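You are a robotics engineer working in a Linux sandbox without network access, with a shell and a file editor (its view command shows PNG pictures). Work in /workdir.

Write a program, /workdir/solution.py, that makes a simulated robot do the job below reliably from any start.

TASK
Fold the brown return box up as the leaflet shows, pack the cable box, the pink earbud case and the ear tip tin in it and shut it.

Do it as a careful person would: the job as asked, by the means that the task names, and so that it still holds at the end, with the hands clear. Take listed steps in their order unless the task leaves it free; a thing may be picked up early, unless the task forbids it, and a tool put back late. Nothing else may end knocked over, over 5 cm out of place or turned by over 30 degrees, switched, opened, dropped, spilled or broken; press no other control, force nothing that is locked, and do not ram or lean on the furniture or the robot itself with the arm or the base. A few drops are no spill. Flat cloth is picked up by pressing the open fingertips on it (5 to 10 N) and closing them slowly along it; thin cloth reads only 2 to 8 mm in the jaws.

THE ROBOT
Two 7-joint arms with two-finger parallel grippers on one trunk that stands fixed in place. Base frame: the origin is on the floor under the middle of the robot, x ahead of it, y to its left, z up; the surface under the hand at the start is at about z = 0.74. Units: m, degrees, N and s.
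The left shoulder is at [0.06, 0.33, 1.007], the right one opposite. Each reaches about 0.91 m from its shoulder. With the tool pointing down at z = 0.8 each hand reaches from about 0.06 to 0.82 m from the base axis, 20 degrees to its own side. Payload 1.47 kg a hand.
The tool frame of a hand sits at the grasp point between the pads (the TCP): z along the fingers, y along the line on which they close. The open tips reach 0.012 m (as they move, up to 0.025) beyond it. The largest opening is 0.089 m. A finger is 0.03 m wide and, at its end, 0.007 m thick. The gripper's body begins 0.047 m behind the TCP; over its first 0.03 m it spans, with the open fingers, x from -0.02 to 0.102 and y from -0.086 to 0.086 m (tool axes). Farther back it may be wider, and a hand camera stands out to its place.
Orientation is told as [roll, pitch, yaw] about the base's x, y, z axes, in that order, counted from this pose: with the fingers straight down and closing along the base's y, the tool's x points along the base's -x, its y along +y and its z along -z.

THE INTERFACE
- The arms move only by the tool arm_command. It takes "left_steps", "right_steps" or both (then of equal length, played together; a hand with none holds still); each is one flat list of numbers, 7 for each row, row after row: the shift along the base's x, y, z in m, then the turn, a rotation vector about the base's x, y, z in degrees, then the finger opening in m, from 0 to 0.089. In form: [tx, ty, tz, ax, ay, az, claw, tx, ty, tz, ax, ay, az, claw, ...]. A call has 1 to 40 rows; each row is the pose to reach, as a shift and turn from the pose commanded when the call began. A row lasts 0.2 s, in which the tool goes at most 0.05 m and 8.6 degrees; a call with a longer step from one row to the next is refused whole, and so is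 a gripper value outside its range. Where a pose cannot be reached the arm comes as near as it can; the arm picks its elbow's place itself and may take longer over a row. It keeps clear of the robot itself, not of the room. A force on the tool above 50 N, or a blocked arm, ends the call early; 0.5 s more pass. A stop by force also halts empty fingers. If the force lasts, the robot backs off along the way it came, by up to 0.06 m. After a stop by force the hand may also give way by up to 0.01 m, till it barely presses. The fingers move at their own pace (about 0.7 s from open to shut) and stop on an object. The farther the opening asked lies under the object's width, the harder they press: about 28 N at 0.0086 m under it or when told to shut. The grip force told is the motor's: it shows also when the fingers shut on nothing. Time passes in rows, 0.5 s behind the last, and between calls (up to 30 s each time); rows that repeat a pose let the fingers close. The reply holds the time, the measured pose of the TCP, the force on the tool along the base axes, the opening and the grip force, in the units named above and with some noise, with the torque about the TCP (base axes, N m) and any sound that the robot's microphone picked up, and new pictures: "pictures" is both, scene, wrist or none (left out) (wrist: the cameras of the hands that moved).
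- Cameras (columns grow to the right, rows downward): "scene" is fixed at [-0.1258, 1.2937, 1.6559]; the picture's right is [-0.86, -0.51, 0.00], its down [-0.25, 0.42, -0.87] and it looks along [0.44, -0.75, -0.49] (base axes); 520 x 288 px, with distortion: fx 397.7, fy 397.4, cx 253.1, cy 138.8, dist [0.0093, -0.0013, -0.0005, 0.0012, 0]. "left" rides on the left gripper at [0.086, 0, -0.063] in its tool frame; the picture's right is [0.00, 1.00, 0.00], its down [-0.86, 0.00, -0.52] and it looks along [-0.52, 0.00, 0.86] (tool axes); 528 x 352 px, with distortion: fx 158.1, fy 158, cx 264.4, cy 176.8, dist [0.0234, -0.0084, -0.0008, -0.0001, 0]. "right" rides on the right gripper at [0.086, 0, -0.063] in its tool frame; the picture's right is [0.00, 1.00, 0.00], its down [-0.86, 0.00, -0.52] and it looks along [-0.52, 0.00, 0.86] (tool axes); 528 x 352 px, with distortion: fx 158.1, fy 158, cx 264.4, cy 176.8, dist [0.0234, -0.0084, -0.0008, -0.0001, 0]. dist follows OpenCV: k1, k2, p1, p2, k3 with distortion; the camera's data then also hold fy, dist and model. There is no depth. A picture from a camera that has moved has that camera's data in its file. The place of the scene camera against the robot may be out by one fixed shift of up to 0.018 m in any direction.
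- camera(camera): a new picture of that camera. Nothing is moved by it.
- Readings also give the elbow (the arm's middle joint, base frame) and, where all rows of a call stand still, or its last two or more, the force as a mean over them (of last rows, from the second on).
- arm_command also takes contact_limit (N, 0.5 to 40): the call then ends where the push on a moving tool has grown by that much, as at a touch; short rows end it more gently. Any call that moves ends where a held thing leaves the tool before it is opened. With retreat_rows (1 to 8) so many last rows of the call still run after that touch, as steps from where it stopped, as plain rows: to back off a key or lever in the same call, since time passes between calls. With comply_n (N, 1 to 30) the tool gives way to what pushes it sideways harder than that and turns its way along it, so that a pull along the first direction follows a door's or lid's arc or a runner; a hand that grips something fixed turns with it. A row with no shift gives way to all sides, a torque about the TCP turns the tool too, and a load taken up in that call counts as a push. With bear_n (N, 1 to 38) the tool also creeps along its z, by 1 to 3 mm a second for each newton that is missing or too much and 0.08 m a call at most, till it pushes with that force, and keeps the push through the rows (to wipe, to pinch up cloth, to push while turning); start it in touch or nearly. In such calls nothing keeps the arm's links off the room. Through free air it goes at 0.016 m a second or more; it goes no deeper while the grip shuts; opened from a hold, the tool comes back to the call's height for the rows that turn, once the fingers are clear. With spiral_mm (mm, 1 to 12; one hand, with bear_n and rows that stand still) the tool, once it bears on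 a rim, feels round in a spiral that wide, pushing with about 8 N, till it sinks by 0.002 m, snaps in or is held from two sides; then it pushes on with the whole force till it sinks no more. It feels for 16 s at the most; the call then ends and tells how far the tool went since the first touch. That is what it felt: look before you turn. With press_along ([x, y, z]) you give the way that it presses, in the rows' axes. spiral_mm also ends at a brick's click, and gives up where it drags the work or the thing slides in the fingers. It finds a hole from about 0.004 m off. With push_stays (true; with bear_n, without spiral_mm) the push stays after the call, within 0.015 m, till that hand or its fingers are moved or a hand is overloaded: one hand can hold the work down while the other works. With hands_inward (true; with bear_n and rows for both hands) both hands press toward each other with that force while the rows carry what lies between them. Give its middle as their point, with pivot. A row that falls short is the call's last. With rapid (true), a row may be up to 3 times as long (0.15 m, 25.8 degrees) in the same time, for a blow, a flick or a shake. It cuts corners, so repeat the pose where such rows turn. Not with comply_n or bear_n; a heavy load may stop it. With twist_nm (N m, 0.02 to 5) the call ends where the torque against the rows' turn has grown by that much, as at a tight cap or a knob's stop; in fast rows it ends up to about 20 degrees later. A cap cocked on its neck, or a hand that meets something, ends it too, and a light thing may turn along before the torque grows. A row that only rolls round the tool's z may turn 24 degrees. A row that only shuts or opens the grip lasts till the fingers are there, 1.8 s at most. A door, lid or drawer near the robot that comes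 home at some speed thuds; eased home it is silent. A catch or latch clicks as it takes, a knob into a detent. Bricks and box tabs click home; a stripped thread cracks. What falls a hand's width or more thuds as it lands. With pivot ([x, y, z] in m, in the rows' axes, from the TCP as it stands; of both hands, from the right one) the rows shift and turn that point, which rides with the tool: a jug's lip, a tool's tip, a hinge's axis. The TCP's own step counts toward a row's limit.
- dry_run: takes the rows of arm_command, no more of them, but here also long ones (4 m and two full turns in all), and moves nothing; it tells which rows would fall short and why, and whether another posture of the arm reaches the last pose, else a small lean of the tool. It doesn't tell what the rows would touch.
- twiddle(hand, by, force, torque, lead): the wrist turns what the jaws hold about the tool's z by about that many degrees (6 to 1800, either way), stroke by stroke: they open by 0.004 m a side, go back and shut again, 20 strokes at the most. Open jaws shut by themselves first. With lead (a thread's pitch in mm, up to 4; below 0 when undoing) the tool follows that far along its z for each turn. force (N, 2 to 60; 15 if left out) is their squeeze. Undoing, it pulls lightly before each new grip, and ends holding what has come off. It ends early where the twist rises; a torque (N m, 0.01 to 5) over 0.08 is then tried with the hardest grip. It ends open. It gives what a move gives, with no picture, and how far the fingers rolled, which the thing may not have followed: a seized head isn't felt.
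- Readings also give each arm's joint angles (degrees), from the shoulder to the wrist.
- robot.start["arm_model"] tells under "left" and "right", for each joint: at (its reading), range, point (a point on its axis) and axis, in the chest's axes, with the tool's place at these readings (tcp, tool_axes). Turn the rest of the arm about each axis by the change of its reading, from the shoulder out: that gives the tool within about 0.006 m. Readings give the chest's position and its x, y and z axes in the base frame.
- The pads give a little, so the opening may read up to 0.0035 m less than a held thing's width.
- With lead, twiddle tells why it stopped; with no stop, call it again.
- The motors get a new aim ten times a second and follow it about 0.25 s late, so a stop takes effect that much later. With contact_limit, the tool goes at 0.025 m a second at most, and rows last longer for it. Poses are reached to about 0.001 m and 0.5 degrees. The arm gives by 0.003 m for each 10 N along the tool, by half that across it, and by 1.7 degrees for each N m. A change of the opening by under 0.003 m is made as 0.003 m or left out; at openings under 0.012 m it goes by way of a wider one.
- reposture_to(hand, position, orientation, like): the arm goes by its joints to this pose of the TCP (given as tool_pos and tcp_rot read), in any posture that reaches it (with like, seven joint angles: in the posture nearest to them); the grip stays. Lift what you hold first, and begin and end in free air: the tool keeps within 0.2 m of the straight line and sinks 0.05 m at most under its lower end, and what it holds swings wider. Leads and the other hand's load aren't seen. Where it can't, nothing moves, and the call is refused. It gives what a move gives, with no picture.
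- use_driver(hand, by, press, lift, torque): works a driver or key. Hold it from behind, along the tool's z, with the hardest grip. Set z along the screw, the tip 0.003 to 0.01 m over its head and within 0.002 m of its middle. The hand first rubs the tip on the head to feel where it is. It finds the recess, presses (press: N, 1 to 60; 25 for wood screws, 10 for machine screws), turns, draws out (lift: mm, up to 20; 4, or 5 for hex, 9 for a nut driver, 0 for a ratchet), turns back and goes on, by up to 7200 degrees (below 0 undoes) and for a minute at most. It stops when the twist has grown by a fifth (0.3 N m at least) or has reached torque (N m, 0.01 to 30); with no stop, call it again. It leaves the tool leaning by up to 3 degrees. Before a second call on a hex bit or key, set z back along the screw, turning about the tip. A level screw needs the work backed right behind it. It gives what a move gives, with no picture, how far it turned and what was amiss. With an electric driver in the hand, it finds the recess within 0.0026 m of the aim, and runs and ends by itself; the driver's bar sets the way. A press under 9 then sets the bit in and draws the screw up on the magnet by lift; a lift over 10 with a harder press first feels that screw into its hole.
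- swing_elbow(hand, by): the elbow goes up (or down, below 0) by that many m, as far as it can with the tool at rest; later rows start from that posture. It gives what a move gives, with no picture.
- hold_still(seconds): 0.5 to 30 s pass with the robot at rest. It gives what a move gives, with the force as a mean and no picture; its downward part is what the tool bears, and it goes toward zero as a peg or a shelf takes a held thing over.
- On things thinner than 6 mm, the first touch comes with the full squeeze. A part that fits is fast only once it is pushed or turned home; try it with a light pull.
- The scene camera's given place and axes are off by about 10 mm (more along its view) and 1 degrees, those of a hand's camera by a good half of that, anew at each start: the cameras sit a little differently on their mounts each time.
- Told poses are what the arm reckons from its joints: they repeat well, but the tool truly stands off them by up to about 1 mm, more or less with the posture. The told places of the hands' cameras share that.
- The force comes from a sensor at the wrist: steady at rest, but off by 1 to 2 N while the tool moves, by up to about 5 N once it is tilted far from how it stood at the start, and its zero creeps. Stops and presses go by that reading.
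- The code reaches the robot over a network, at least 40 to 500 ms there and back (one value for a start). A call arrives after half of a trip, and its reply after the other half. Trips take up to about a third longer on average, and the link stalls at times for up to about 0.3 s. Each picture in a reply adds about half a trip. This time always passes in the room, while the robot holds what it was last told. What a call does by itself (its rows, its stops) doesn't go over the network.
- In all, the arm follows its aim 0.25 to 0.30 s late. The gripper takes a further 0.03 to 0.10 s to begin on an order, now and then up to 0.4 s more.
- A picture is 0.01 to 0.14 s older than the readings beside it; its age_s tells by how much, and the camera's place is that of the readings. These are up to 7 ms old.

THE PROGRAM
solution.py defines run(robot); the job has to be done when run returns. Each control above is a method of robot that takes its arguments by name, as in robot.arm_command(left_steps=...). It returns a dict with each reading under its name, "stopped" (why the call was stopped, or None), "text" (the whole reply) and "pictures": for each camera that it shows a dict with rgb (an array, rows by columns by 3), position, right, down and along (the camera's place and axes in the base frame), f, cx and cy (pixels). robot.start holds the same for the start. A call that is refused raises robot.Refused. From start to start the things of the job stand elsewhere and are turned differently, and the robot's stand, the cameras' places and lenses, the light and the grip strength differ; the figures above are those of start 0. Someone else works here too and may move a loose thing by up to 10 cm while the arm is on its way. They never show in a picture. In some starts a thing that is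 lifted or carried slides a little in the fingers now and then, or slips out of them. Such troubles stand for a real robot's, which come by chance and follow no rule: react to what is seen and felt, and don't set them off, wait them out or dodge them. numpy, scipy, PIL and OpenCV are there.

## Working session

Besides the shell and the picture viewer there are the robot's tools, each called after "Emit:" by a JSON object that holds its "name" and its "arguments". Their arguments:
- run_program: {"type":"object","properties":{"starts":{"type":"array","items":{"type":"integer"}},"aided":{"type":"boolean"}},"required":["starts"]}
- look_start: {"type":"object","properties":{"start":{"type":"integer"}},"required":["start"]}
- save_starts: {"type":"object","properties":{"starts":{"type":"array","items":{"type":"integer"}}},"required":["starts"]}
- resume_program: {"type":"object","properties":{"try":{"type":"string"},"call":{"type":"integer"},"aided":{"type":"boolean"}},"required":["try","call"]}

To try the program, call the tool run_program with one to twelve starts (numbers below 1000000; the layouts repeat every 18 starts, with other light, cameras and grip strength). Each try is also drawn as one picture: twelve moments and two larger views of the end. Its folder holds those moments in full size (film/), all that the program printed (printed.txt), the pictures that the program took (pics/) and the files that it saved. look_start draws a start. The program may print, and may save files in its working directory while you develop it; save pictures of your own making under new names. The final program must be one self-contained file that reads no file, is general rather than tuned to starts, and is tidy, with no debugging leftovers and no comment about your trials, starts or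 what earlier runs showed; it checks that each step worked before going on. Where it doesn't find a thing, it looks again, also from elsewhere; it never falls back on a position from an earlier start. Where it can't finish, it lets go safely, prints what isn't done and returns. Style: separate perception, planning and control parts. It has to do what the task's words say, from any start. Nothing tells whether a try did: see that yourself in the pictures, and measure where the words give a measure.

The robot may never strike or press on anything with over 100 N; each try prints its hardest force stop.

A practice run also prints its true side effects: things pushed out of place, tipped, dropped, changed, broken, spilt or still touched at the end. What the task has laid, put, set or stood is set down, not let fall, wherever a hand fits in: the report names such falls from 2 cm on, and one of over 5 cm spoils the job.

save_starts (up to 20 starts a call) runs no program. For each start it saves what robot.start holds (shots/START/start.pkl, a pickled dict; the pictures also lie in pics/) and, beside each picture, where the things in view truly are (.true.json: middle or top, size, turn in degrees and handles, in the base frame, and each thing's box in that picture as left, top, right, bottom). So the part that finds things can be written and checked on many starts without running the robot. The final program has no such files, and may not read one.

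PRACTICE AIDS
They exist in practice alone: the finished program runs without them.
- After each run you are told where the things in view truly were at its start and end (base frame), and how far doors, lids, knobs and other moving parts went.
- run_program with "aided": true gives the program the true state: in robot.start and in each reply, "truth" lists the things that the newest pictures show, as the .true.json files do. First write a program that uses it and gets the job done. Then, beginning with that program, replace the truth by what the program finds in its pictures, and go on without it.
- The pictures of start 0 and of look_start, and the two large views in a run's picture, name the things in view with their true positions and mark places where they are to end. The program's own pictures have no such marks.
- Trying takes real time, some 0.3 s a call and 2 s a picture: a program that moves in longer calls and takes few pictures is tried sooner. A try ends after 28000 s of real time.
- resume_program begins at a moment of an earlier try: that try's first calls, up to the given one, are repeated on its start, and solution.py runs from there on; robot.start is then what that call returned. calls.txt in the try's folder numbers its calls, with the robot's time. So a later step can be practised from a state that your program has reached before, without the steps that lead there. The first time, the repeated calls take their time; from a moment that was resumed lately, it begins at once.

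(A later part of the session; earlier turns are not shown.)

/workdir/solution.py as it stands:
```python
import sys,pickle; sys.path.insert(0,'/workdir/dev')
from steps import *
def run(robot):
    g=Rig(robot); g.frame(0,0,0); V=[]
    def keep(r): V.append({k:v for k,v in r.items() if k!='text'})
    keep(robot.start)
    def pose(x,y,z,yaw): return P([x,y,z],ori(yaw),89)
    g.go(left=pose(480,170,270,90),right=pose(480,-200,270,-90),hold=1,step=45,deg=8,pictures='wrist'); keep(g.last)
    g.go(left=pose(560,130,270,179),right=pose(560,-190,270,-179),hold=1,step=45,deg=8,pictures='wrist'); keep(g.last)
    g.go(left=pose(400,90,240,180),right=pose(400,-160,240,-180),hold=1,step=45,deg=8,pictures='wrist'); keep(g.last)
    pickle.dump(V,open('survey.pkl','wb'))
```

View /workdir/v/f.png

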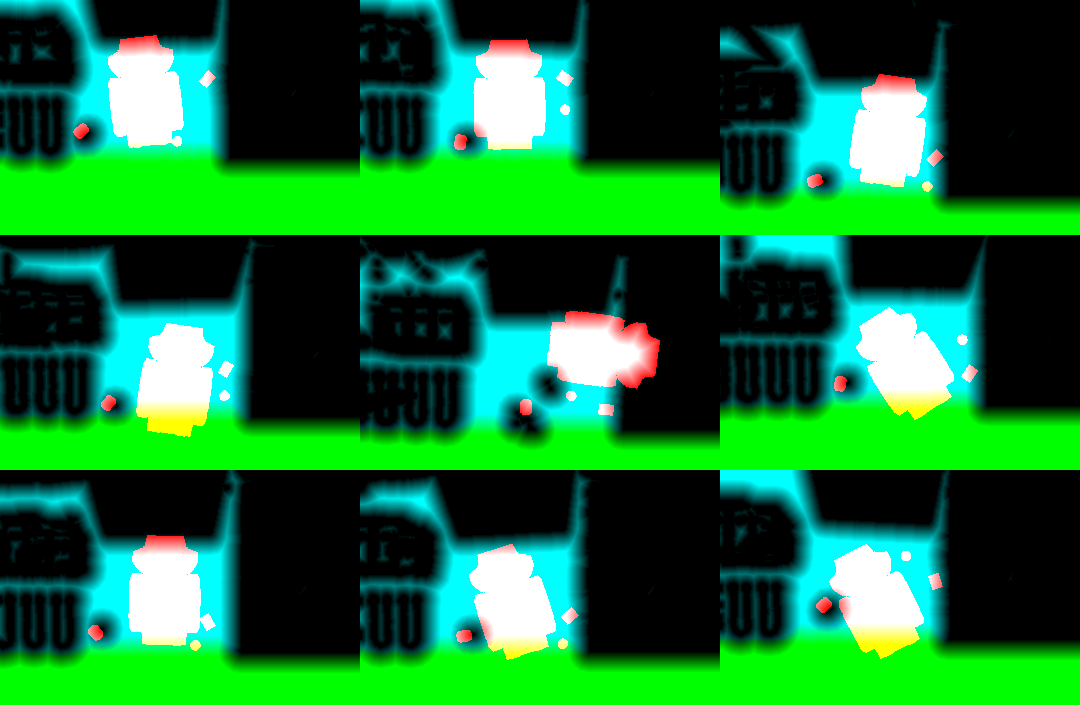

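```bash
cd /workdir; cat dev/lib.py; cat dev/steps.py
```

```text
import numpy as np, cv2, json
from scipy.spatial.transform import Rotation as Rot
R0=np.diag([-1.,1,-1])
HANDS=('left','right')
ZT=0.74
def rpy2R(r): return Rot.from_euler('xyz',r,degrees=True).as_matrix()@R0
def R2rpy(R): return Rot.from_matrix(R@R0).as_euler('xyz',degrees=True)
def rot(ax,deg):
    ax={'u':[1,0,0],'v':[0,1,0],'z':[0,0,1]}[ax] if isinstance(ax,str) else ax
    ax=np.array(ax,float); return Rot.from_rotvec(ax/np.linalg.norm(ax)*deg,degrees=True).as_matrix()
def ext(w):
    "mm"
    s=(w/2+26.0-35)/55
    return 12+55*np.sqrt(1-s*s)-42.04
SHORT={'left side':'LS','right side':'RS','left front ear':'LF','right front ear':'RF','left back ear':'LB','right back ear':'RB','front wall':'FW','wall top':'WT','inner wall':'IW','back wall':'BW','lid':'LID','left lid wing':'LW','right lid wing':'RW','lid flap':'FL'}
def fm(x): return '('+','.join(f'{a:.0f}'.replace('-0','0') if abs(a)<0.5 else f'{a:.0f}' for a in x)+')'
import builtins,os
def print(*a):
    if os.environ.get('LOCAL'): builtins.print(*a)
    else:
        with open('out.txt','a') as f: builtins.print(*a,file=f)
class P:
    "pose in box frame: mm"
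    def __init__(s,p,R,w): s.p=np.array(p,float); s.R=np.array(R); s.w=float(w)
    def __add__(s,d): return P(s.p+np.array(d),s.R,s.w)
    def __sub__(s,d): return P(s.p-np.array(d),s.R,s.w)
    def open(s,w): return P(s.p,s.R,w)
    def turn(s,R,about): a=np.array(about,float); return P(a+R@(s.p-a),R@s.R,s.w)
def tip(p,R,w=0,x=0,y=0,z=0):
    "pose with the tool point (x,y,tip+z) at p"
    return P(np.array(p,float)-R@np.array([x,y,ext(w)+z]),R,w)
def ori(yaw=0,tu=0,tv=0):
    "yaw first, then lean: top of the tool leans toward +u by tu, toward +v by tv"
    return rot('v',tu)@rot('u',-tv)@rot('z',yaw)@R0
class Rig:
    J=False
    def __init__(s,robot):
        s.robot=robot; s.last=robot.start; s.n=0
        s.cmd={}; 
        for h in HANDS: s.sync(h); 
        s.w={h:s.last[h+'_opening']*1000 for h in HANDS}
        s.o=np.array([0,0,ZT]); s.B=np.eye(3); s.truth={}
        s.note(robot.start)
    def sync(s,h): s.cmd[h]=(np.array(s.last[h+'_tool_pos']),rpy2R(s.last[h+'_tcp_rot']))
    def frame(s,x,y,a): s.o=np.array([x,y,ZT]); s.B=rot('z',np.degrees(a))
    def note(s,r):
        s.last=r
        if 0:
            with open('log.txt','a') as f: f.write(json.dumps({'n':s.n,**{k:np.asarray(v).tolist() for k,v in r.items() if k.startswith(('left','right','time'))}})+'\n')
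        if r.get('truth') and r.get('pictures'):
            T=r['truth']; T=T['things'] if isinstance(T,dict) else T
            s.truth={t['name']:t for t in T}
    def true_frame(s):
        b=s.truth['brown return box']; a=np.radians(b['yaw']+90)
        ref={'back wall':(61.6,0),'front wall':(-61.6,0),'left side':(0,91.5),'right side':(0,-91.5)}
        A=[(0,0)];Bp=[b['centre'][:2]]
        for n,p in ref.items():
            t=s.truth.get('brown return box '+n)
            if t: A.append(p);Bp.append(t['pivot'][:2])
        A=np.array(A)/1000;Bp=np.array(Bp); c=Bp.mean(0)-rot('z',np.degrees(a))[:2,:2]@A.mean(0)
        if len(A)>=4:
            H=(A-A.mean(0)).T@(Bp-Bp.mean(0)); a=np.arctan2(H[0,1]-H[1,0],H[0,0]+H[1,1])
            c=Bp.mean(0)-rot('z',np.degrees(a))[:2,:2]@A.mean(0)
        return c[0],c[1],a
    def toB(s,p): return s.B.T@(np.array(p)-s.o)*1000
    def at(s,h): p,R=s.cmd[h]; return P(s.toB(p),s.B.T@R,s.w[h])
    def meas(s,h): return P(s.toB(s.last[h+'_tool_pos']),s.B.T@rpy2R(s.last[h+'_tcp_rot']),s.last[h+'_opening']*1000)
    def force(s,h): return s.B.T@np.array(s.last[h+'_force'])
    def angles(s,full=False):
        if not hasattr(s,'seen') or full: s.seen={}
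        now={v:s.truth['brown return box '+k]['now'] for k,v in SHORT.items() if 'brown return box '+k in s.truth}
        out=' '.join(f"{v}={a:.0f}" for v,a in now.items() if abs(a-s.seen.get(v,0))>1.4)
        s.seen.update({v:a for v,a in now.items() if abs(a-s.seen.get(v,0))>1.4})
        b=s.truth.get('brown return box')
        if b:
            x=np.r_[s.toB(b['centre']),(b['yaw']+90-np.degrees(np.arctan2(s.B[1,0],s.B[0,0]))+180)%360-180,b['tilt']]
            if abs(x-s.seen.get('box',np.array([0,0,1.5,0,0]))).max()>1.6: out+=f" |box {fm(x)}"; s.seen['box']=x
        return out
    def look(s,tag='',cam='scene'):
        r=s.robot.camera(camera=cam); s.n+=1
        if r.get('truth'):
            T=r['truth']; T=T['things'] if isinstance(T,dict) else T
            s.truth={t['name']:t for t in T}
        if tag is not None: print(f'#{s.n} {tag}: {s.angles()}')
        return r
    def wait(s,t): s.n+=1; s.last=s.robot.hold_still(seconds=t)
    def go(s,left=None,right=None,step=30,deg=7,hold=0,tag=None,**kw):
        paths={h:([p] if isinstance(p,P) else list(p)) for h,p in (('left',left),('right',right)) if p is not None}
        m=max(len(p) for p in paths.values())
        for h in paths: paths[h]=[s.at(h)]+paths[h]+[paths[h][-1]]*(m-len(paths[h]))
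        rows={h:[] for h in paths}
        for k in range(m):
            n=1
            for h,p in paths.items():
                a,b=p[k],p[k+1]
                n=max(n,np.linalg.norm(b.p-a.p)/step,np.degrees(Rot.from_matrix(b.R@a.R.T).magnitude())/deg)
            n=int(np.ceil(n-1e-6))
            for h,p in paths.items():
                a,b=p[k],p[k+1]; rv=Rot.from_matrix(b.R@a.R.T).as_rotvec()
                for i in range(1,n+1):
                    rows[h].append(P(a.p+(b.p-a.p)*i/n,Rot.from_rotvec(rv*i/n).as_matrix()@a.R,a.w+(b.w-a.w)*i/n))
        for h in rows: rows[h]+=[rows[h][-1]]*hold
        N=len(next(iter(rows.values()))); i0=0; pics=kw.pop('pictures',None)
        while i0<N:
            i1=min(N,i0+40); args={}
            for h in rows:
                p0,Ra=s.cmd[h]
                for i in range(i0,i1):
                    if np.degrees(Rot.from_matrix(s.B@rows[h][i].R@Ra.T).magnitude())>170: i1=i;break
            for h in rows:
                p0,Ra=s.cmd[h]; fl=[]
                for q in rows[h][i0:i1]:
                    fl+=list(s.o+s.B@q.p/1000-p0)+list(Rot.from_matrix(s.B@q.R@Ra.T).as_rotvec(degrees=True))+[min(max(q.w,0),89)/1000]
                args[h+'_steps']=[float(x) for x in fl]
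            if pics and i1==N: args['pictures']=pics
            r=s.robot.arm_command(**args,**kw); s.n+=1; s.note(r)
            extra=[l for l in r['text'].split('\n') if l and not l.split(':')[0].replace(' ','_') in KNOWN and 'joints allow' not in l and 'mean force' not in l and 'still pressing' not in l and not l.startswith(('truth','stops so far'))]
            bad=r['stopped'] or 'out of reach' in r['text']
            for h in rows:
                q=rows[h][i1-1]; s.cmd[h]=(s.o+s.B@q.p/1000,s.B@q.R); s.w[h]=q.w
                if bad or 'bear_n' in kw or 'comply_n' in kw: s.sync(h)
                elif hold>=2 and i1==N and 0:
                    with open('comp.txt','a') as f: f.write(json.dumps([h,list(r[h+'_joint angles']),list(r[h+'_force']),list(r[h+'_torque']),list(np.array(r[h+'_tool_pos'])-s.cmd[h][0]),list(Rot.from_matrix(rpy2R(r[h+'_tcp_rot'])@s.cmd[h][1].T).as_rotvec())])+'\n')
            if 'contact_limit' in kw: extra=[e for e in extra if 'as much as was asked' not in e]
            extra=[e for e in extra if 'held thing left' not in e]
            if extra: print(f'#{s.n} !!',[e.replace('; the commanded pose is now the measured one','')[:170] for e in extra] or r['stopped'])
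            if r['stopped'] and 'held thing left' in r['text']:
                import re; i0+=max(1,int(re.search(r'stopped in row (\d+)',r['text']).group(1))-1); bad=False
                if i0>=N: i0=N-1
                continue
            if bad: break
            i0=i1
        if tag is not None:
            o=''
            for h in rows:
                e=s.meas(h).p-rows[h][-1].p; F=s.force(h); o+=' '+h[0].upper()
                if abs(e).max()>1.4: o+=f' e{fm(e)}'
                if abs(F).max()>1.2: o+=f' F{fm(F)}'
                if abs(s.meas(h).w-rows[h][-1].w)>1.2: o+=f' w{s.meas(h).w:.1f}'
                if s.J: o+=f" J{fm(s.last[h+'_joint angles'])}"
            print(f'#{s.n} {tag}:{o}', s.angles() if pics else '')
        return not bad
    def repost(s,h,q,like=None):
        kw={'like':[float(x) for x in like]} if like is not None else {}
        r=s.robot.reposture_to(hand=h,position=[float(x) for x in s.o+s.B@q.p/1000],orientation=[float(x) for x in R2rpy(s.B@q.R)],**kw); s.n+=1
        s.last=r; s.wait(0.5); s.sync(h)
        print(f'#{s.n} repost',h,r[h+'_joint angles'])
KNOWN={'time_s','chest_position','chest_axes'}|{h+'_'+k for h in HANDS for k in ('tool_pos','tcp_rot','force','torque','opening','grasp_force','joint_angles','elbow')}
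import kin
def best_q(arm,hand,p,R):
    mid=arm.lim.mean(1); half=(arm.lim[:,1]-arm.lim[:,0])/2; out=[]
    def pull(q,P,A): return -((q-mid)/half)**7*3-0.25*np.array([q[0]-.3,0,q[2],0,q[4]*.3,0,0])
    for j7 in (-100,0,100):
        j,e=arm.ik(p,R,np.radians([15,5,0,110,0,65,j7]),pull,it=80)
        if e<1e-3: out.append(j)
    return min(out,key=lambda j:abs(j[6]))
ARMS=kin.arms()
def auto(s,h,q):
    j=best_q(ARMS[h],h,s.o+s.B@q.p/1000,s.B@q.R)
    s.repost(h,q,np.degrees(j))
    s.go(**{h:q},hold=1)
Rig.auto=auto
def shot(s,name,cam):
    import pickle
    r=s.look(None,cam); pickle.dump((r['pictures'][cam],{k:v for k,v in s.last.items() if k not in('pictures','text')},s.truth),open(name+'.pkl','wb'))
Rig.shot=shot
from lib import *
PINCH=11
OTHER={'left':'right','right':'left'}; HAND={1:'left',-1:'right'}
def fing(p,n,lean,w,side,yaw,roll=0):
    "pad tip of the finger on side*n at p; tool top leans toward n"
    n=np.array([n[0],n[1],0.]); t=np.cross([0,0,1],n)
    R=rot(t,lean)@rot(n,roll)@rot('z',yaw)@R0
    return tip(p,R,w,y=side*np.sign(R[:,1]@(rot(t,lean)@n))*w/2)
def snap(g,tag):
    if hasattr(g,'views'): g.robot.snap(tag,[(az,el,g.o+g.B@np.array(c)/1000) for az,el,c in g.views])
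def hold(g,h,q,force=22):
    g.go(**{h:[q+[0,0,70],q+[0,0,4]]},hold=1)
    g.go(**{h:[g.at(h)]*8},bear_n=force,push_stays=True,press_along=[0,0,-1],tag='hold')
def catch(g,h,hinge,n,L,yaw,end=40,lean=36,w=36):
    n3=np.array([n[0],n[1],0.]); H=np.array([hinge[0],hinge[1],0.])
    pad=lambda r,a,l,z=0,w=89: fing(H+n3*r*np.cos(np.radians(a))+[0,0,z+r*np.sin(np.radians(a))],n,l,w,1,yaw)
    g.go(**{h:[pad(L+6,0,2.5,70),pad(L+6,0,2.5,3)]},hold=1)
    g.go(**{h:pad(L+6,0,2.5,-2.5)},step=0.6,contact_limit=1.5)
    z0=(g.meas(h).p-pad(L+6,0,2.5).p)[2]-0.5
    g.go(**{h:[pad(L+2,0,2.5,z0),pad(L-5.5,0,2.5,z0)]},step=1.5,hold=2,tag=f'in z0={z0:.1f}')
    A=np.linspace(0,end,9)[1:]
    path=[pad(L-5.5,a,2.5+(lean-2.5)*max(0,(a/end-0.15)/0.85),z0) for a in A]
    g.go(**{h:path},step=3,hold=1,tag=f"arc",pictures="wrist"); snap(g,'arc')
    g.go(**{h:[pad(L-5.5,end*.75,lean,z0),pad(L+4,end*.5,lean+4,z0),pad(L+12,0,38,7),pad(L+12,0,38,7,w)]},step=6,hold=2,tag=f'off',pictures='wrist'); snap(g,'off')
    return pad
def side(g,sg,top=135):
    h=HAND[sg]; pad0=catch(g,h,(0,sg*91.5),(0,sg),50.3,180,42,18); pad=lambda r,a,l,z=0:pad0(r,a,l,z,36)
    g.go(**{h:[pad(42,0,38,6.5),pad(40,20,38),pad(38,35,38),pad(36,55,38)]},step=4,hold=1,tag='under',pictures='wrist'); snap(g,'under')
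    over=lambda a,r=36:pad0(r,a,np.interp(a,[60,170],[38,16]),np.interp(a,[60,130,170],[1.5,1.5,4]),np.interp(a,[120,150],[36,22]))
    g.go(**{h:[over(a) for a in np.linspace(60,130,7)[1:]]},step=8,hold=1,tag='130',pictures='wrist')
    for a in (140,150,160,top): g.go(**{h:over(a,38)},step=3,hold=2,tag=f'{a}',pictures='wrist')
    snap(g,'over')
    g.go(**{h:[over(a,38) for a in (150,130)]+[pad(40,105,25),pad(45,70,25),pad(55,50,25),pad(55,50,25,50)]},step=12,hold=1,tag='rel',pictures='wrist')
def ear(g,sg,e):
    h=HAND[sg]; I=lambda x,v,z,l,w: fing([e*(58.3+x),sg*v,z],(0,sg),l,w,-1,180)
    g.go(**{h:[I(45,160,75,25,0),I(45,153,10,25,0)]})
    arc=[I(46*np.cos(a)+16,102-46*np.sin(a),10+6*max(a,0)/1.57,25,0) for a in np.radians([-45,-20,0,20,40,60,80])]
    g.go(**{h:arc},step=10,hold=1,tag='ear80',pictures='wrist'); snap(g,'ear')
    g.go(**{h:[I(22,55,20,18,30),I(20,52,24,8,70),I(5,52,24,8,70),I(-14,54,24,8,65),I(-28,64,24,8,48)]},step=10,hold=1,tag='ear130',pictures='wrist'); snap(g,'ear')
    g.go(**{h:[I(-32,77,24,6,28),I(-32,86,24,4,PINCH)]},step=8,hold=3,tag='pinch',pictures='wrist'); snap(g,'pinch')
    g.go(**{h:[I(-32,72,26,6,36),I(-28,58,28,8,56),I(-14,54,45,8,60),I(-14,54,80,8,60)]},step=12,hold=1,tag='rel',pictures='wrist')
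def up(g,h,q=None):
    g.go(**{h:g.at(h)+[0,0,90]},hold=1); g.sync(h)
    if q is not None: g.go(**{h:q})
park=lambda sg,w=89:tip([0,sg*190,110],ori(180),w)
def sides(g,top=168):
    g.go(left=park(1)+[0,0,40],right=park(-1)+[0,0,40])
    hold(g,'right',tip([0,-20,0],ori(180,0,-22),y=+6)); side(g,1,top); g.go(left=park(1)); up(g,'right',park(-1))
    hold(g,'left',tip([0,25,0],ori(180,0,20),y=-6)); side(g,-1,top)
def ears(g):
    ear(g,-1,-1); ear(g,-1,1); g.go(right=park(-1)); up(g,'left',park(1))
    hold(g,'right',tip([0,-25,0],ori(180,0,-20),y=+6)); ear(g,1,-1); ear(g,1,1); g.go(left=park(1)); up(g,'right',park(-1))

def front_up(g):
    g.go(left=tip([40,120,130],ori(90,20,0),0),right=tip([-120,-120,130],ori(-90),89))
    hold(g,'left',tip([22,0,0],ori(90,20,0),y=6),28)
    pad0=catch(g,'right',(-61.5,0),(-1,0),103.3,-90,38,14,w=0)
    pad=lambda r,a,l,z=0:pad0(r,a,l,z,0)
    g.go(right=[pad(96,0,40,10)]+[pad(92-a*.05,a,40-a*.2) for a in (12,25,40,55,70,84)],step=8,hold=1,tag='up',pictures='wrist'); snap(g,'up')
def I(psi,r,lean,w=None,v=0):
    a=np.radians(psi); u,z=-55.5+r*np.sin(a),52+r*np.cos(a)
    if w is None: w=(u+63.5)/np.cos(np.radians(lean))
    return fing([u,v,z],(-1,0),lean,w,-1,-90)
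def front_over(g):
    g.go(right=[I(0,40,22,10),I(25,40,20,40)],step=6,hold=1,tag='25',pictures='wrist'); snap(g,'25')
    g.go(right=[I(50,40,20,55),I(75,39,20,55)],step=6,hold=1,tag='75',pictures='wrist'); snap(g,'75')
    g.go(left=g.at('left')+[25,0,90],hold=1); g.sync('left')
    for psi,r,l in ((100,37,18),(125,36,12),(150,36,6),(170,36,2)):
        g.go(right=I(psi,r,l),step=4,hold=1,tag=f'{psi}',pictures='wrist'); snap(g,f'{psi}')
    g.go(right=tip([-58,0,16],ori(-90),4),hold=3,tag='pinch',pictures='wrist'); snap(g,'pinch')
    g.go(right=tip([-58,0,16],ori(-90),25),hold=3,tag='open',pictures='wrist'); snap(g,'open')

def upright(g):
    q=lambda sg,v,z:tip([0,sg*v,z],ori(180,0,sg*10),50,y=-sg*25)
    g.go(left=[q(1,128,90),q(1,128,36)],right=[q(-1,128,90),q(-1,128,36)])
    g.go(left=q(1,91,36),right=q(-1,91,36),step=6,hold=2,tag='upright',pictures='wrist')
    g.go(left=[q(1,115,36),q(1,115,90)],right=[q(-1,115,36),q(-1,115,90)],step=12,tag='rel',pictures='wrist')

def polar(H,n,yaw,z0=0,side=1):
    n3=np.array([n[0],n[1],0.]); H=np.array([H[0],H[1],H[2] if len(H)>2 else 0.])
    return lambda r,a,l,w=89,z=0: fing(H+n3*r*np.cos(np.radians(a))+[0,0,z+z0+r*np.sin(np.radians(a))],n,l,w,side,yaw)
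def touch(g,h,q):
    g.go(**{h:[q+[0,0,70],q+[0,0,3]]},hold=1)
    g.go(**{h:q+[0,0,-2.5]},step=0.6,contact_limit=1.5)
    return (g.meas(h).p-q.p)[2]-0.5

def base(g,x,y,z,yaw=180,w=89):
    return P(g.toB([x,y,ZT+z/1000]),g.B.T@ori(yaw),w)
def move_item(g,h,name,x,y,yaw,wid):
    c=g.truth[name]['centre']; q=tip(g.toB([c[0],c[1],ZT+.004]),g.B.T@ori(yaw),wid); d=g.toB([x,y,ZT+.004])-g.toB([c[0],c[1],ZT+.004])
    g.go(**{h:[q.open(wid+25)+[0,0,60],q.open(wid+25)]},hold=1); g.go(**{h:q.open(wid-12)},hold=3,tag='grip')
    q=q.open(wid-12); g.go(**{h:[q+[0,0,12],q+d+[0,0,12],q+d+[0,0,.5]]},hold=1,tag='put'); g.go(**{h:(q+d).open(wid+25)},hold=2); g.go(**{h:(q+d).open(wid+25)+[0,0,90]})
def carry(g,h,x,y,yaw,tilt=20,lift=35):
    grip=lambda w,t:tip([0,-91.5,1.5],ori(180,0,-t),4,z=24).open(w)
    g.go(**{h:[grip(40,6)+[0,0,70],grip(40,6)]},hold=1); g.go(**{h:grip(0,6)},hold=3,tag='grip',pictures='wrist')
    q=grip(0,tilt)+[0,0,lift]; g.go(**{h:q},step=10,deg=4,hold=2,tag='lift',pictures='both')
    d=g.toB([x,y,ZT]); da=(yaw-np.degrees(np.arctan2(g.B[1,0],g.B[0,0]))+180)%360-180; c=np.array([50,0,0]); dc=d+rot('z',da)@c-c
    g.go(**{h:[q.turn(rot('z',da*t),c)+dc*t for t in np.linspace(0,1,9)[1:]]},step=15,deg=6,hold=1,tag='turn',pictures='both')
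    g.frame(x,y,np.radians(yaw)); g.go(**{h:grip(0,2)+[0,0,.5]},step=10,deg=4,hold=2,tag='down',pictures='both')
    g.go(**{h:grip(30,2)},hold=2); g.go(**{h:grip(30,2)+[0,0,120]},tag='up',pictures='both')

def front(g,T='wrist'):
    h='left'; L=53.3; n=(-1,0)
    hold(g,'right',tip([25,0,0],ori(-90,30,0),y=0),26)
    z0=touch(g,h,polar((-111.5,0),n,-90)(L+6,0,2.5)); pad=polar((-111.5,0),n,-90,z0)
    g.go(left=[pad(L+2,0,2.5),pad(L-6.5,0,2.5)],step=1.5,hold=2,tag=f'in z0={z0:.1f}')
    g.go(left=[pad(L-6.5,a,2.5+a*.2) for a in (5,10,15,20,25,30,36,42,46)],step=3,hold=1,tag=f'curl',pictures=T)
    g.go(left=[pad(L-6.5,32,14),pad(L+4,22,18),pad(L+8,0,22,z=4)],step=6,hold=2,tag='off',pictures=T)
    pad=polar((-61.5,0),n,-90,z0)
    for r,a,l,w in ((98.5,2,22,89),(98,10,22,89),(97,20,22,89),(96,32,22,89),(94,45,22,89),(85,52,22,70),(70,55,22,55),(52,60,22,50),(43,75,18,50),(42,90,10,50)):
        g.go(left=pad(r,a,l,w),step=4,hold=1,tag=f'arc{a}',pictures=T)
    g.go(left=[pad(43,70,15,60),pad(55,45,22,80),pad(70,35,22,89),pad(70,35,22,89,z=75)],step=8,hold=1,tag='rel',pictures=T)
def over(g,T='wrist'):
    n=(-1,0); C=lambda u,z,l,w=0: fing([u,0,z],n,l,w,-1,-90)
    g.go(left=[C(-155,115,35),C(-155,60,35)],hold=1,tag='pre',pictures=T)
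    for u,z,l in ((-120,60,35),(-95,72,32),(-75,82,28),(-55,85,24),(-42,83,22)): g.go(left=C(u,z,l),step=5,hold=1,tag=f'C{u}',pictures=T)
    for psi,r,l,w in ((40,37,22,20),(50,37,22,55),(75,38,22,55),(100,38,20,None),(125,37,14,None),(150,36,6,None),(170,36,2,None)):
        g.go(left=I(psi,r,l,w),step=4,hold=1,tag=f'{psi}',pictures=T)
    g.go(left=tip([-58,0,16],ori(-90),4),hold=3,tag='pinch',pictures=T)
    g.go(left=tip([-58,0,16],ori(-90),25),hold=3,tag='open',pictures=T)

def seat(g,T='wrist'):
    q=tip([-58,0,53],ori(-90),0)
    g.go(left=[q+[0,0,40],q+[0,0,4]],hold=1); g.go(left=q+[0,0,-5],step=2,hold=1,tag='seat',pictures=T); g.go(left=q+[0,0,60],tag='seated',pictures=T)
def back(g,T='wrist'):
    h='right'; n=(1,0); L=206.2
    g.go(left=tip([0,0,130],ori(0,-18,0),0)) if 0 else None
    hold(g,'left',tip([0,0,0],ori(0,-18,0)),24)
    z0=touch(g,h,polar((61.6,0),n,-90)(L+6,0,2.5)); pad=polar((61.6,0),n,-90,z0)
    g.go(right=[pad(L+2,0,2.5),pad(L-5,0,2.5)],step=1.5,hold=2,tag=f'in z0={z0:.1f}')
    for A in ((2,4,7,10,14,18),(22,26,30),(34,38)):
        g.go(right=[pad(L-5,a,2.5+a*.3) for a in A],step=7,hold=1,tag=f'arc{A}',pictures=T)
    g.go(right=[pad(L-5,30,14),pad(L-4,22,14),pad(L+4,16,14),pad(L+10,6,20)],step=8,hold=2,tag='off',pictures=T)
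    for r,a,l,w in ((L-6,6,20,89),(L-6,15,20,89),(L-7,30,20,89),(L-9,45,20,89),(L-14,60,20,60),(L-22,75,20,40),(L-28,90,20,36),(L-28,97,20,36)):
        g.go(right=[pad(r,a-7,l,w),pad(r,a,l,w)] if a>20 else pad(r,a,l,w),step=10,hold=1,tag=f'arc{a}',pictures=T)
    inn=polar((61.6,0),n,-90,z0,-1)
    for r,a,l,w in ((180,75,10,36),(180,55,0,36),(180,40,-5,45),(180,25,-8,60),(180,12,-8,60),(180,1.5,-8,60)):
        g.go(right=inn(r,a,l,w),step=12,hold=1,tag=f'lay{a}',pictures=T)

def tipup(g,T='wrist',top=91,end=38):
    q=tip([-58.4,0,18],ori(-90),9).open(34); H=[61.6,0,1.5]
    g.go(right=[q+[0,0,75],q],hold=1); q=q.open(0); g.go(right=q,hold=3,tag='grip',pictures=T)
    for A in ((10,20,30),(40,50,60),(70,80,top),(75,60,50),(end,)):
        g.go(right=[q.turn(rot('v',a),H) for a in A],step=15,deg=6,hold=1,tag=f'tip{A[-1]}',pictures=T)
    q=q.turn(rot('v',end),H).open(34); g.go(right=q,hold=2,tag='open',pictures=T)
    g.go(right=q+rot('v',end)@[0,0,60],hold=1,tag='out',pictures='both')

def hem(g,h,H,n,yaw,L,top,T='wrist',pre=5.5,lean=22):
    z0=touch(g,h,polar(H,n,yaw)(L+6,0,2.5)); pad=polar(H,n,yaw,z0)
    go=lambda p,**k:g.go(**{h:p},**k)
    go([pad(L+2,0,2.5),pad(L-pre,0,2.5)],step=1.5,hold=2,tag=f'in z0={z0:.1f}')
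    go([pad(L-pre,a,2.5+a*.2) for a in (5,10,15,20,25,30,36,42,46)],step=3,hold=1,tag='curl',pictures=T)
    go([pad(L-pre,32,14),pad(L+4,22,18),pad(L+8,0,lean,z=4),pad(L+8,0,lean,50,z=3)],step=6,hold=2,tag='off',pictures=T)
    go([pad(L-5,0,lean,50,3),pad(L-6,15,lean,50,0),pad(L-6,30,lean,50),pad(L-6,45,lean,50)],step=4,hold=1,tag='hook',pictures=T)
    A=[a for a in (60,75,90,105,120,135,150,160) if a<top-4]+[top]
    ov=lambda a,r=L-9:pad(r,a,np.interp(a,[60,170],[lean,12]),np.interp(a,[60,110,150],[50,36,22]),np.interp(a,[60,130,170],[0,1.5,4]))
    go([ov(a) for a in A if a<=105],step=6,hold=1,tag='105',pictures=T)
    for a in A:
        if a>105: go(ov(a),step=6,hold=1,tag=f'{a}',pictures=T)
    go([ov(a) for a in (150,130,110) if a<top]+[pad(L-6,85,20,40),pad(L,60,20,50),pad(L+8,45,20,60),pad(L+8,45,20,60,60)],step=12,hold=1,tag='rel',pictures=T)
def wings(g):
    hold(g,'left',tip([137,0,0],ori(0,-10,0)),24)
    for sg in (1,-1):
        hem(g,'right',(187,sg*86.9),(0,sg),180,42.4,165)
        g.go(right=[tip([240,sg*130,120],ori(180),60),tip([240,-130,120],ori(180),60)])
    g.go(right=tip([260,0,120],ori(-90),89))
    hem(g,'right',(224.6,0),(1,0),-90,43.2,108)

def outward(g,h,p):
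    d=(g.o+g.B@np.array(p)/1000-[.06,.33 if h=='left' else -.33,0])*[1,1,0]; return g.B.T@d/np.linalg.norm(d)
def hold(g,h,q,force=33):
    d=-(outward(g,h,q.p)*.75+[0,0,1]); d/=np.linalg.norm(d); q=q-0 if 0 else q
    g.go(**{h:[q+[0,0,70],q+[0,0,3]-d*1.5]},hold=1)
    g.go(**{h:[g.at(h)]*8},bear_n=float(-d[2]*force),push_stays=True,press_along=[float(x) for x in g.B@d],tag='hold')
def hem(g,h,H,n,yaw,L,top,T='wrist',pre=7.5,lean=22):
    z0=touch(g,h,polar(H,n,yaw)(L+6,0,2.5)); pad=polar(H,n,yaw,z0); n3=np.array([*n,0.])
    go=lambda p,**k:g.go(**{h:p},**k)
    go([pad(L+2,0,2.5),pad(L-4.5,0,2.5)],step=1.5,hold=2,tag=f'in z0={z0:.1f}')
    E=L-4.5+(g.meas(h).p-g.at(h).p)@n3; print(f'edge {E-L:.1f}')
    H=np.array(H)+np.array(n)*(E-L); pad=polar(H,n,yaw,z0); up=-2.4*outward(g,h,[*H,0])@n3
    go([pad(L-pre,0,2.5,z=max(up,0)*.5)]+[pad(L-pre,a,2.5+a*.2,z=up*min(1,a/10)) for a in (5,10,15,20,25,30,36,42)],step=3,hold=2,tag='curl',pictures=T)
    go([pad(L-pre+2,32,14),pad(L+4,22,18),pad(L+8,0,lean,z=4),pad(L+8,0,lean,50,z=3)],step=6,hold=2,tag='off',pictures=T)
    if not go([pad(L-5,0,lean,50,3),pad(L-6,15,lean,50,0),pad(L-6,30,lean,50),pad(L-6,45,lean,50)],step=4,hold=1,tag='hook',pictures=T,contact_limit=8): raise SystemExit
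    A=[a for a in (60,75,90,105,120,135,150,160) if a<top-4]+[top]
    ov=lambda a,r=L-9:pad(r,a,np.interp(a,[60,170],[lean,12]),np.interp(a,[60,110,150],[50,36,22]),np.interp(a,[60,130,170],[0,1.5,4]))
    go([ov(a) for a in A],step=7,hold=2,tag='over',pictures=T)
    go([ov(a) for a in (150,130,110) if a<top]+[pad(L-6,85,20,40),pad(L,60,20,50),pad(L+8,45,20,60),pad(L+8,45,20,60,60)],step=12,hold=1,tag='rel',pictures=T)
def wings(g):
    hold(g,'left',tip([137,0,0],ori(0,-10,0)))
    for sg in (1,-1):
        hem(g,'right',(187,sg*86.9),(0,sg),180,42.4,165)
        g.go(right=[tip([240,sg*130,120],ori(180),60),tip([240,-130,120],ori(180),60)])
    g.go(right=tip([260,0,120],ori(-90),89))
    hem(g,'right',(224.6,0),(1,0),-90,43.2,108)

def reach(g,h,p): return np.linalg.norm((g.o+g.B@np.array(p)/1000-[.06,.33 if h=='left' else -.33,0])[:2])
def comp(g,h,p):
    d=outward(g,h,p); z=np.array([0,0,1.])
    return np.diag([.7,.7,np.interp(reach(g,h,p),[.3,.6],[.37,.72])])+.28*(np.outer(d,z)+np.outer(z,d))
def hold(g,h,q,force=32):
    d=-(outward(g,h,q.p)*np.interp(reach(g,h,q.p),[.3,.6],[.6,.42])+[0,0,1]); d/=np.linalg.norm(d)
    g.go(**{h:[q+[0,0,70],q+[0,0,3]-d*1.5]},hold=1)
    g.go(**{h:[g.at(h)]*8},bear_n=float(-d[2]*force),push_stays=True,press_along=[float(x) for x in g.B@d],tag='hold')
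def hem(g,h,H,n,yaw,L,top,T='wrist',lean=22,w=44,F=9):
    l0=np.degrees(np.arcsin(4.3/w)); n3=np.array([*n,0.]); Z=np.array([0,0,1.]); C=comp(g,h,[*H,0])
    z0=touch(g,h,polar(H,n,yaw)(L+6,0,l0,w)); pad=polar(H,n,yaw,z0)
    go=lambda p,**k:g.go(**{h:p},**k)
    go([pad(L+2,0,l0,w),pad(L-4.5,0,l0,w)],step=1.5,hold=2,tag=f'in z0={z0:.1f}')
    E=L-4.5+(g.meas(h).p-g.at(h).p)@n3+(g.meas(h).w-w)/2; print(f'edge {E-L:.1f}')
    H=np.array(H)+np.array(n)*(E-L); pad=polar(H,n,yaw,z0)
    def curl(a):
        c,s=np.cos(np.radians(a)),np.sin(np.radians(a)); f=F*(c*n3+s*Z)+2.9*min(1,a/14)*(s*n3-c*Z)
        return pad(L-.3,a,l0+a*.2,w)-C@f*(1,1,min(1,.3+a/5))
    go([curl(a) for a in (0,5,10,15,20,25,30,35,40)],step=3,hold=2,tag='curl',pictures=T)
    go([pad(L-3,30,14,w),pad(L+4,22,18,w),pad(L+8,0,lean,w,z=3)],step=6,hold=1,tag='off',pictures=T)
    if not go([pad(L-5,0,lean,w,3),pad(L-6,15,lean,w,0),pad(L-6,30,lean,w),pad(L-6,45,lean,w)],step=4,hold=1,tag='hook',pictures=T,contact_limit=8): raise SystemExit
    A=[a for a in (60,75,90,105,120,135,150,160) if a<top-4]+[top]
    ov=lambda a,r=L-9:pad(r,a,np.interp(a,[60,170],[lean,12]),np.interp(a,[60,110,150],[w,36,22]),np.interp(a,[60,130,170],[0,1.5,4]))
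    go([ov(a) for a in A],step=7,hold=2,tag='over',pictures=T)
    go([ov(a) for a in (150,130,110) if a<top]+[pad(L-6,85,20,40),pad(L,60,20,50),pad(L+8,45,20,60),pad(L+8,45,20,60,60)],step=12,hold=1,tag='rel',pictures=T)
def wings(g):
    hold(g,'left',tip([135,0,0],ori(0,-10,0)))
    for sg in (1,-1):
        hem(g,'right',(187,sg*86.9),(0,sg),180,42.4,165)
        g.go(right=[tip([240,sg*130,120],ori(180),44),tip([240,-130,120],ori(180),44)])
    g.go(right=tip([270,0,120],ori(-90),44))
    hem(g,'right',(224.6,0),(1,0),-90,43.2,108)

def untip(g,a0=36,T='wrist'):
    H=[61.6,0,1.5]; q0=tip([-58.4,0,26],ori(-90),9); q=q0.turn(rot('v',a0),H).open(40)
    g.go(right=[q+rot('v',a0)@[0,0,50],q],hold=1); g.go(right=q.open(0),hold=3,tag='grip',pictures=T)
    g.go(right=[q0.open(0).turn(rot('v',a),H) for a in np.linspace(a0,0,5)[1:]],step=15,deg=6,hold=1,tag='flat',pictures=T)
    g.go(right=q0.open(36),hold=2); g.go(right=q0.open(36)+[0,0,140],tag='out',pictures='both')
def sc(a): return np.sin(np.radians(a)),np.cos(np.radians(a))
def close(g,T='wrist'):
    def B(u,z,lean,w):
        s,c=sc(lean); return fing([u+6.3*c,0,z-6.3*s],(1,0),lean,w,-1,-90)
    def lid(e,s=76,lean=33,w=None,pre=1.5):
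        sn,c=sc(e); off=1.5-pre+max(0,6.3*sc(lean-e)[0]); u,z=61.6-s*c+off*sn,51.5+s*sn+off*c
        return B(u,z,lean,w or min(86,(64-u-6.3*sc(lean)[1])/sc(lean)[1]))
    def A(u,z,lean=33): return tip([u,0,z],ori(0,-lean,0),0,x=-15)
    def flap(e,f,r=33,pre=1.5):
        sn,c=sc(e); s2,c2=sc(f-e); off=1.5-pre
        return A(61.6-113*c-r*c2-off*s2,51.5+113*sn-r*s2+off*c2)
    g.go(right=[B(225,170,33,60),B(215,75,33,60)])
    hold(g,'left',tip([-63,0,53],ori(0,-33,0),0),18)
    Q=lambda a,d:B(61.6+163*sc(a)[1]+2,163*sc(a)[0]-d,33,60)
    g.go(right=[Q(36,20),Q(45,22),Q(55,25),Q(65,28)],step=12,hold=1,tag='65',pictures=T)
    g.go(right=[Q(75,31),Q(85,34),lid(88,w=70)],step=12,hold=1,tag='90',pictures=T)
    g.go(right=[lid(e,w=86) for e in (80,70,62,55)],step=8,hold=1,tag='e55',pictures=T)
    g.go(left=g.at('left')+[-45,0,45],hold=1,tag='A off',pictures=T); g.sync('left')
    g.go(left=A(-115,105))
    for e in (48,42,35): g.go(right=lid(e,w=86),step=4,hold=1,tag=f'e{e}',pictures=T)
    g.go(right=[lid(28,w=86),lid(25)],step=4,hold=1,tag='e25',pictures='both')
    g.go(left=[flap(25,35,45),flap(25,45)]+[flap(25,f) for f in (60,75)],step=6,hold=1,tag='f75',pictures=T)
    g.go(left=[flap(25,f) for f in (90,100,107)],step=4,hold=1,tag='f107',pictures='both')
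    g.go(right=lid(17),left=A(-48,65),step=3,hold=1,tag='e17',pictures=T)
    g.go(left=[A(-75,68),A(-120,110)],step=12,tag='A off',pictures=T)
    for e,l in ((10,28),(4,22),(-1,18)): g.go(right=lid(e,lean=l),step=4,hold=1,tag=f'e{e}',pictures=T)
    g.go(right=[lid(0,lean=18,w=86)+[0,0,3],lid(0,lean=18,w=86)+[20,0,90]],step=10,hold=2,tag='end',pictures='both')

def close(g,T='wrist'):
    def B(u,z,lean,w):
        s,c=sc(lean); return fing([u+6.3*c,0,z-6.3*s],(1,0),lean,w,-1,-90)
    def lid(e,s=76,lean=33,w=None,pre=1.5):
        sn,c=sc(e); off=1.5-pre+max(0,6.3*sc(lean-e)[0]); u,z=61.6-s*c+off*sn,51.5+s*sn+off*c
        return B(u,z,lean,w or min(86,(64-u-6.3*sc(lean)[1])/sc(lean)[1]))
    def A(u,z,lean=33,x=-15): return tip([u,0,z],ori(0,-lean,0),0,x=x)
    def flap(e,f,r=33,pre=1.5):
        sn,c=sc(e); s2,c2=sc(f-e); off=1.5-pre
        return A(61.6-113*c-r*c2-off*s2,51.5+113*sn-r*s2+off*c2)
    def go(left=None,right=None,**k): return g.go(left=left or g.at('left'),right=right or g.at('right'),**k)
    seat=A(-63,53,33,-3); press=seat-comp(g,'left',seat.p)@[-2,0,14]
    go(left=[seat+[-20,0,50],seat+[0,0,4]],right=[B(225,170,33,60),B(215,75,33,60)]); go(left=press,step=5,hold=2,tag='press')
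    Q=lambda a,d:B(61.6+163*sc(a)[1]+2,163*sc(a)[0]-d,33,60)
    go(right=[Q(36,20),Q(45,22),Q(55,25),Q(65,28),Q(75,31),Q(85,34),lid(88,w=70)]+[lid(e,w=86) for e in (80,70,62,55)],step=12,hold=1,tag='e55',pictures=T)
    go(left=[seat,A(-63,53,38,-14),A(-63,46,42)],step=4,hold=1,tag='stop',pictures=T)
    for e in (48,42,35): go(right=lid(e,w=86),step=4,hold=1,tag=f'e{e}',pictures=T)
    go(right=[lid(28,w=86),lid(25)],step=4,hold=1,tag='e25',pictures='both')
    go(left=[A(-70,47,42),A(-105,60,40),A(-108,100)],step=15,tag='round',pictures=T)
    go(left=[flap(25,35,45),flap(25,45)]+[flap(25,f) for f in (60,75)],step=6,hold=1,tag='f75',pictures=T)
    go(left=[flap(25,f) for f in (90,100,107)],step=4,hold=1,tag='f107',pictures='both')
    go(right=lid(17),left=A(-48,65),step=3,hold=1,tag='e17',pictures=T)
    go(left=[A(-75,68),A(-120,110)],step=12,tag='A off',pictures=T)
    for e,l in ((10,28),(4,22),(-1,18)): go(right=lid(e,lean=l),step=4,hold=1,tag=f'e{e}',pictures=T)
    go(right=[lid(0,lean=18,w=86)+[0,0,3],lid(0,lean=18,w=86)+[20,0,90]],step=10,hold=2,tag='end',pictures='both')
```

```bash
cd /workdir; cat runs/028_start12/solution.py | tail -60; cat dev/mock.py; cat dev/show.py; cat last.sh
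```

```text
import sys; sys.path.insert(0,'/workdir/dev')
from steps import *
def run(robot):
    g=Rig(robot); g.frame(*g.true_frame()); g.angles(); T='wrist'
    n=(-1,0); C=lambda u,z,l,w=0: fing([u,0,z],n,l,w,-1,-90)
    g.go(left=[C(-155,115,35),C(-155,60,35)])
    g.go(left=[C(u,z,l) for u,z,l in ((-120,60,35),(-95,72,32),(-75,82,28),(-55,85,24),(-42,83,22))]+[I(40,37,22,20),I(50,38,22,55),I(75,40,22,55),I(100,41,20)],step=6,hold=1,tag='100',pictures=T)
    for psi,r,l,w in ((125,41,14,None),(140,41,8,None),(152,41,4,None)):
        g.go(left=I(psi,r,l,w),step=4,hold=1,tag=f'{psi}',pictures=T)
    for w,z in ((31,12),(31,5),(24,5),(18,6),(10,7),(0,8),(0,10),(0,7)):
        g.go(left=fing([-63.5,0,z],n,0,max(w,9),1,-90).open(w),hold=2,tag=f'w{w} z{z}',pictures=T)
    g.go(left=tip([-58,0,16],ori(-90),30),hold=3,tag='open',pictures=T)
    up(g,'left'); up(g,'right'); g.look('end')
"syntax/limit check: runs solution.py on a robot that follows perfectly"
import sys,pickle,json,glob,runpy,os,copy,numpy as np
from scipy.spatial.transform import Rotation as Rot
R0=np.diag([-1.,1,-1])
class Robot:
    class Refused(Exception): pass
    def __init__(s,k=12):
        s.start=pickle.load(open(f'/workdir/shots/{k}/start.pkl','rb')); s.r=dict(s.start); s.t=0; s.n=0
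        T={}
        for f in glob.glob(f'/workdir/shots/{k}/pics/*.true.json'):
            j=json.load(open(f)); T.update({t['name']:t for t in (j['things'] if isinstance(j,dict) else j)})
        s.r['truth']=s.start['truth']=list(T.values()); s.r['text']=''; s.r['stopped']=None
    def out(s,dt): s.t+=dt; s.n+=1; s.r['time_s']=s.t; return dict(s.r)
    def arm_command(s,**k):
        for h in ('left','right'):
            if h+'_steps' not in k: continue
            a=np.array(k[h+'_steps']).reshape(-1,7); assert 1<=len(a)<=40
            b=np.vstack([np.zeros(7),a]); assert np.linalg.norm(np.diff(b[:,:3],axis=0),axis=1).max()<=.05
            R=Rot.from_rotvec(b[:,3:6],degrees=True); assert np.degrees((R[1:]*R[:-1].inv()).magnitude()).max()<=24
            s.r[h+'_tool_pos']=list(np.array(s.r[h+'_tool_pos'])+a[-1,:3]); s.r[h+'_opening']=a[-1,6]
            s.r[h+'_tcp_rot']=list((R[-1]*Rot.from_euler('xyz',s.r[h+'_tcp_rot'],degrees=True)).as_euler('xyz',degrees=True))
        return s.out(len(a)*.2+.7)
    def camera(s,camera): return s.out(.3)
    def hold_still(s,seconds): return s.out(seconds)
    def dry_run(s,**k): return s.out(.2)
    def reposture_to(s,hand,position,orientation,like=None): s.r[hand+'_tool_pos']=position; s.r[hand+'_tcp_rot']=orientation; return s.out(3)
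if __name__=='__main__':
    os.chdir('/tmp'); r=Robot(); runpy.run_path('/workdir/solution.py')['run'](r); print('mock ok',r.n,'calls',round(r.t),'s')
import sys,glob,cv2,numpy as np
# show.py run pattern... : mosaic of the run's pictures
d=sorted(glob.glob('/workdir/runs/'+sys.argv[1]+'*'))[-1]; cols=int(sys.argv[2]); sc=float(sys.argv[3]); fs=[]
for p in sys.argv[4:]:
    p,_,sl=p.partition(':'); f=sorted(glob.glob(d+'/'+p)); fs+=eval('f['+sl+']') if sl else f
ims=[]
for f in fs:
    im=cv2.imread(f); im=cv2.resize(im,(int(528*sc),int(352*sc)),interpolation=cv2.INTER_CUBIC); cv2.putText(im,f.split('/')[-1][:-4],(3,13),0,.45,(0,0,255),1); ims.append(im)
ims+=[ims[0]*0]*(-len(ims)%cols)
cv2.imwrite('/workdir/v/f.png',np.vstack([np.hstack(ims[i:i+cols]) for i in range(0,len(ims),cols)]))
d=$(ls -d /workdir/runs/* | tail -1); echo $d $(date +%T); f=$(find $d -name out.txt); cut -c1-230 $f
```

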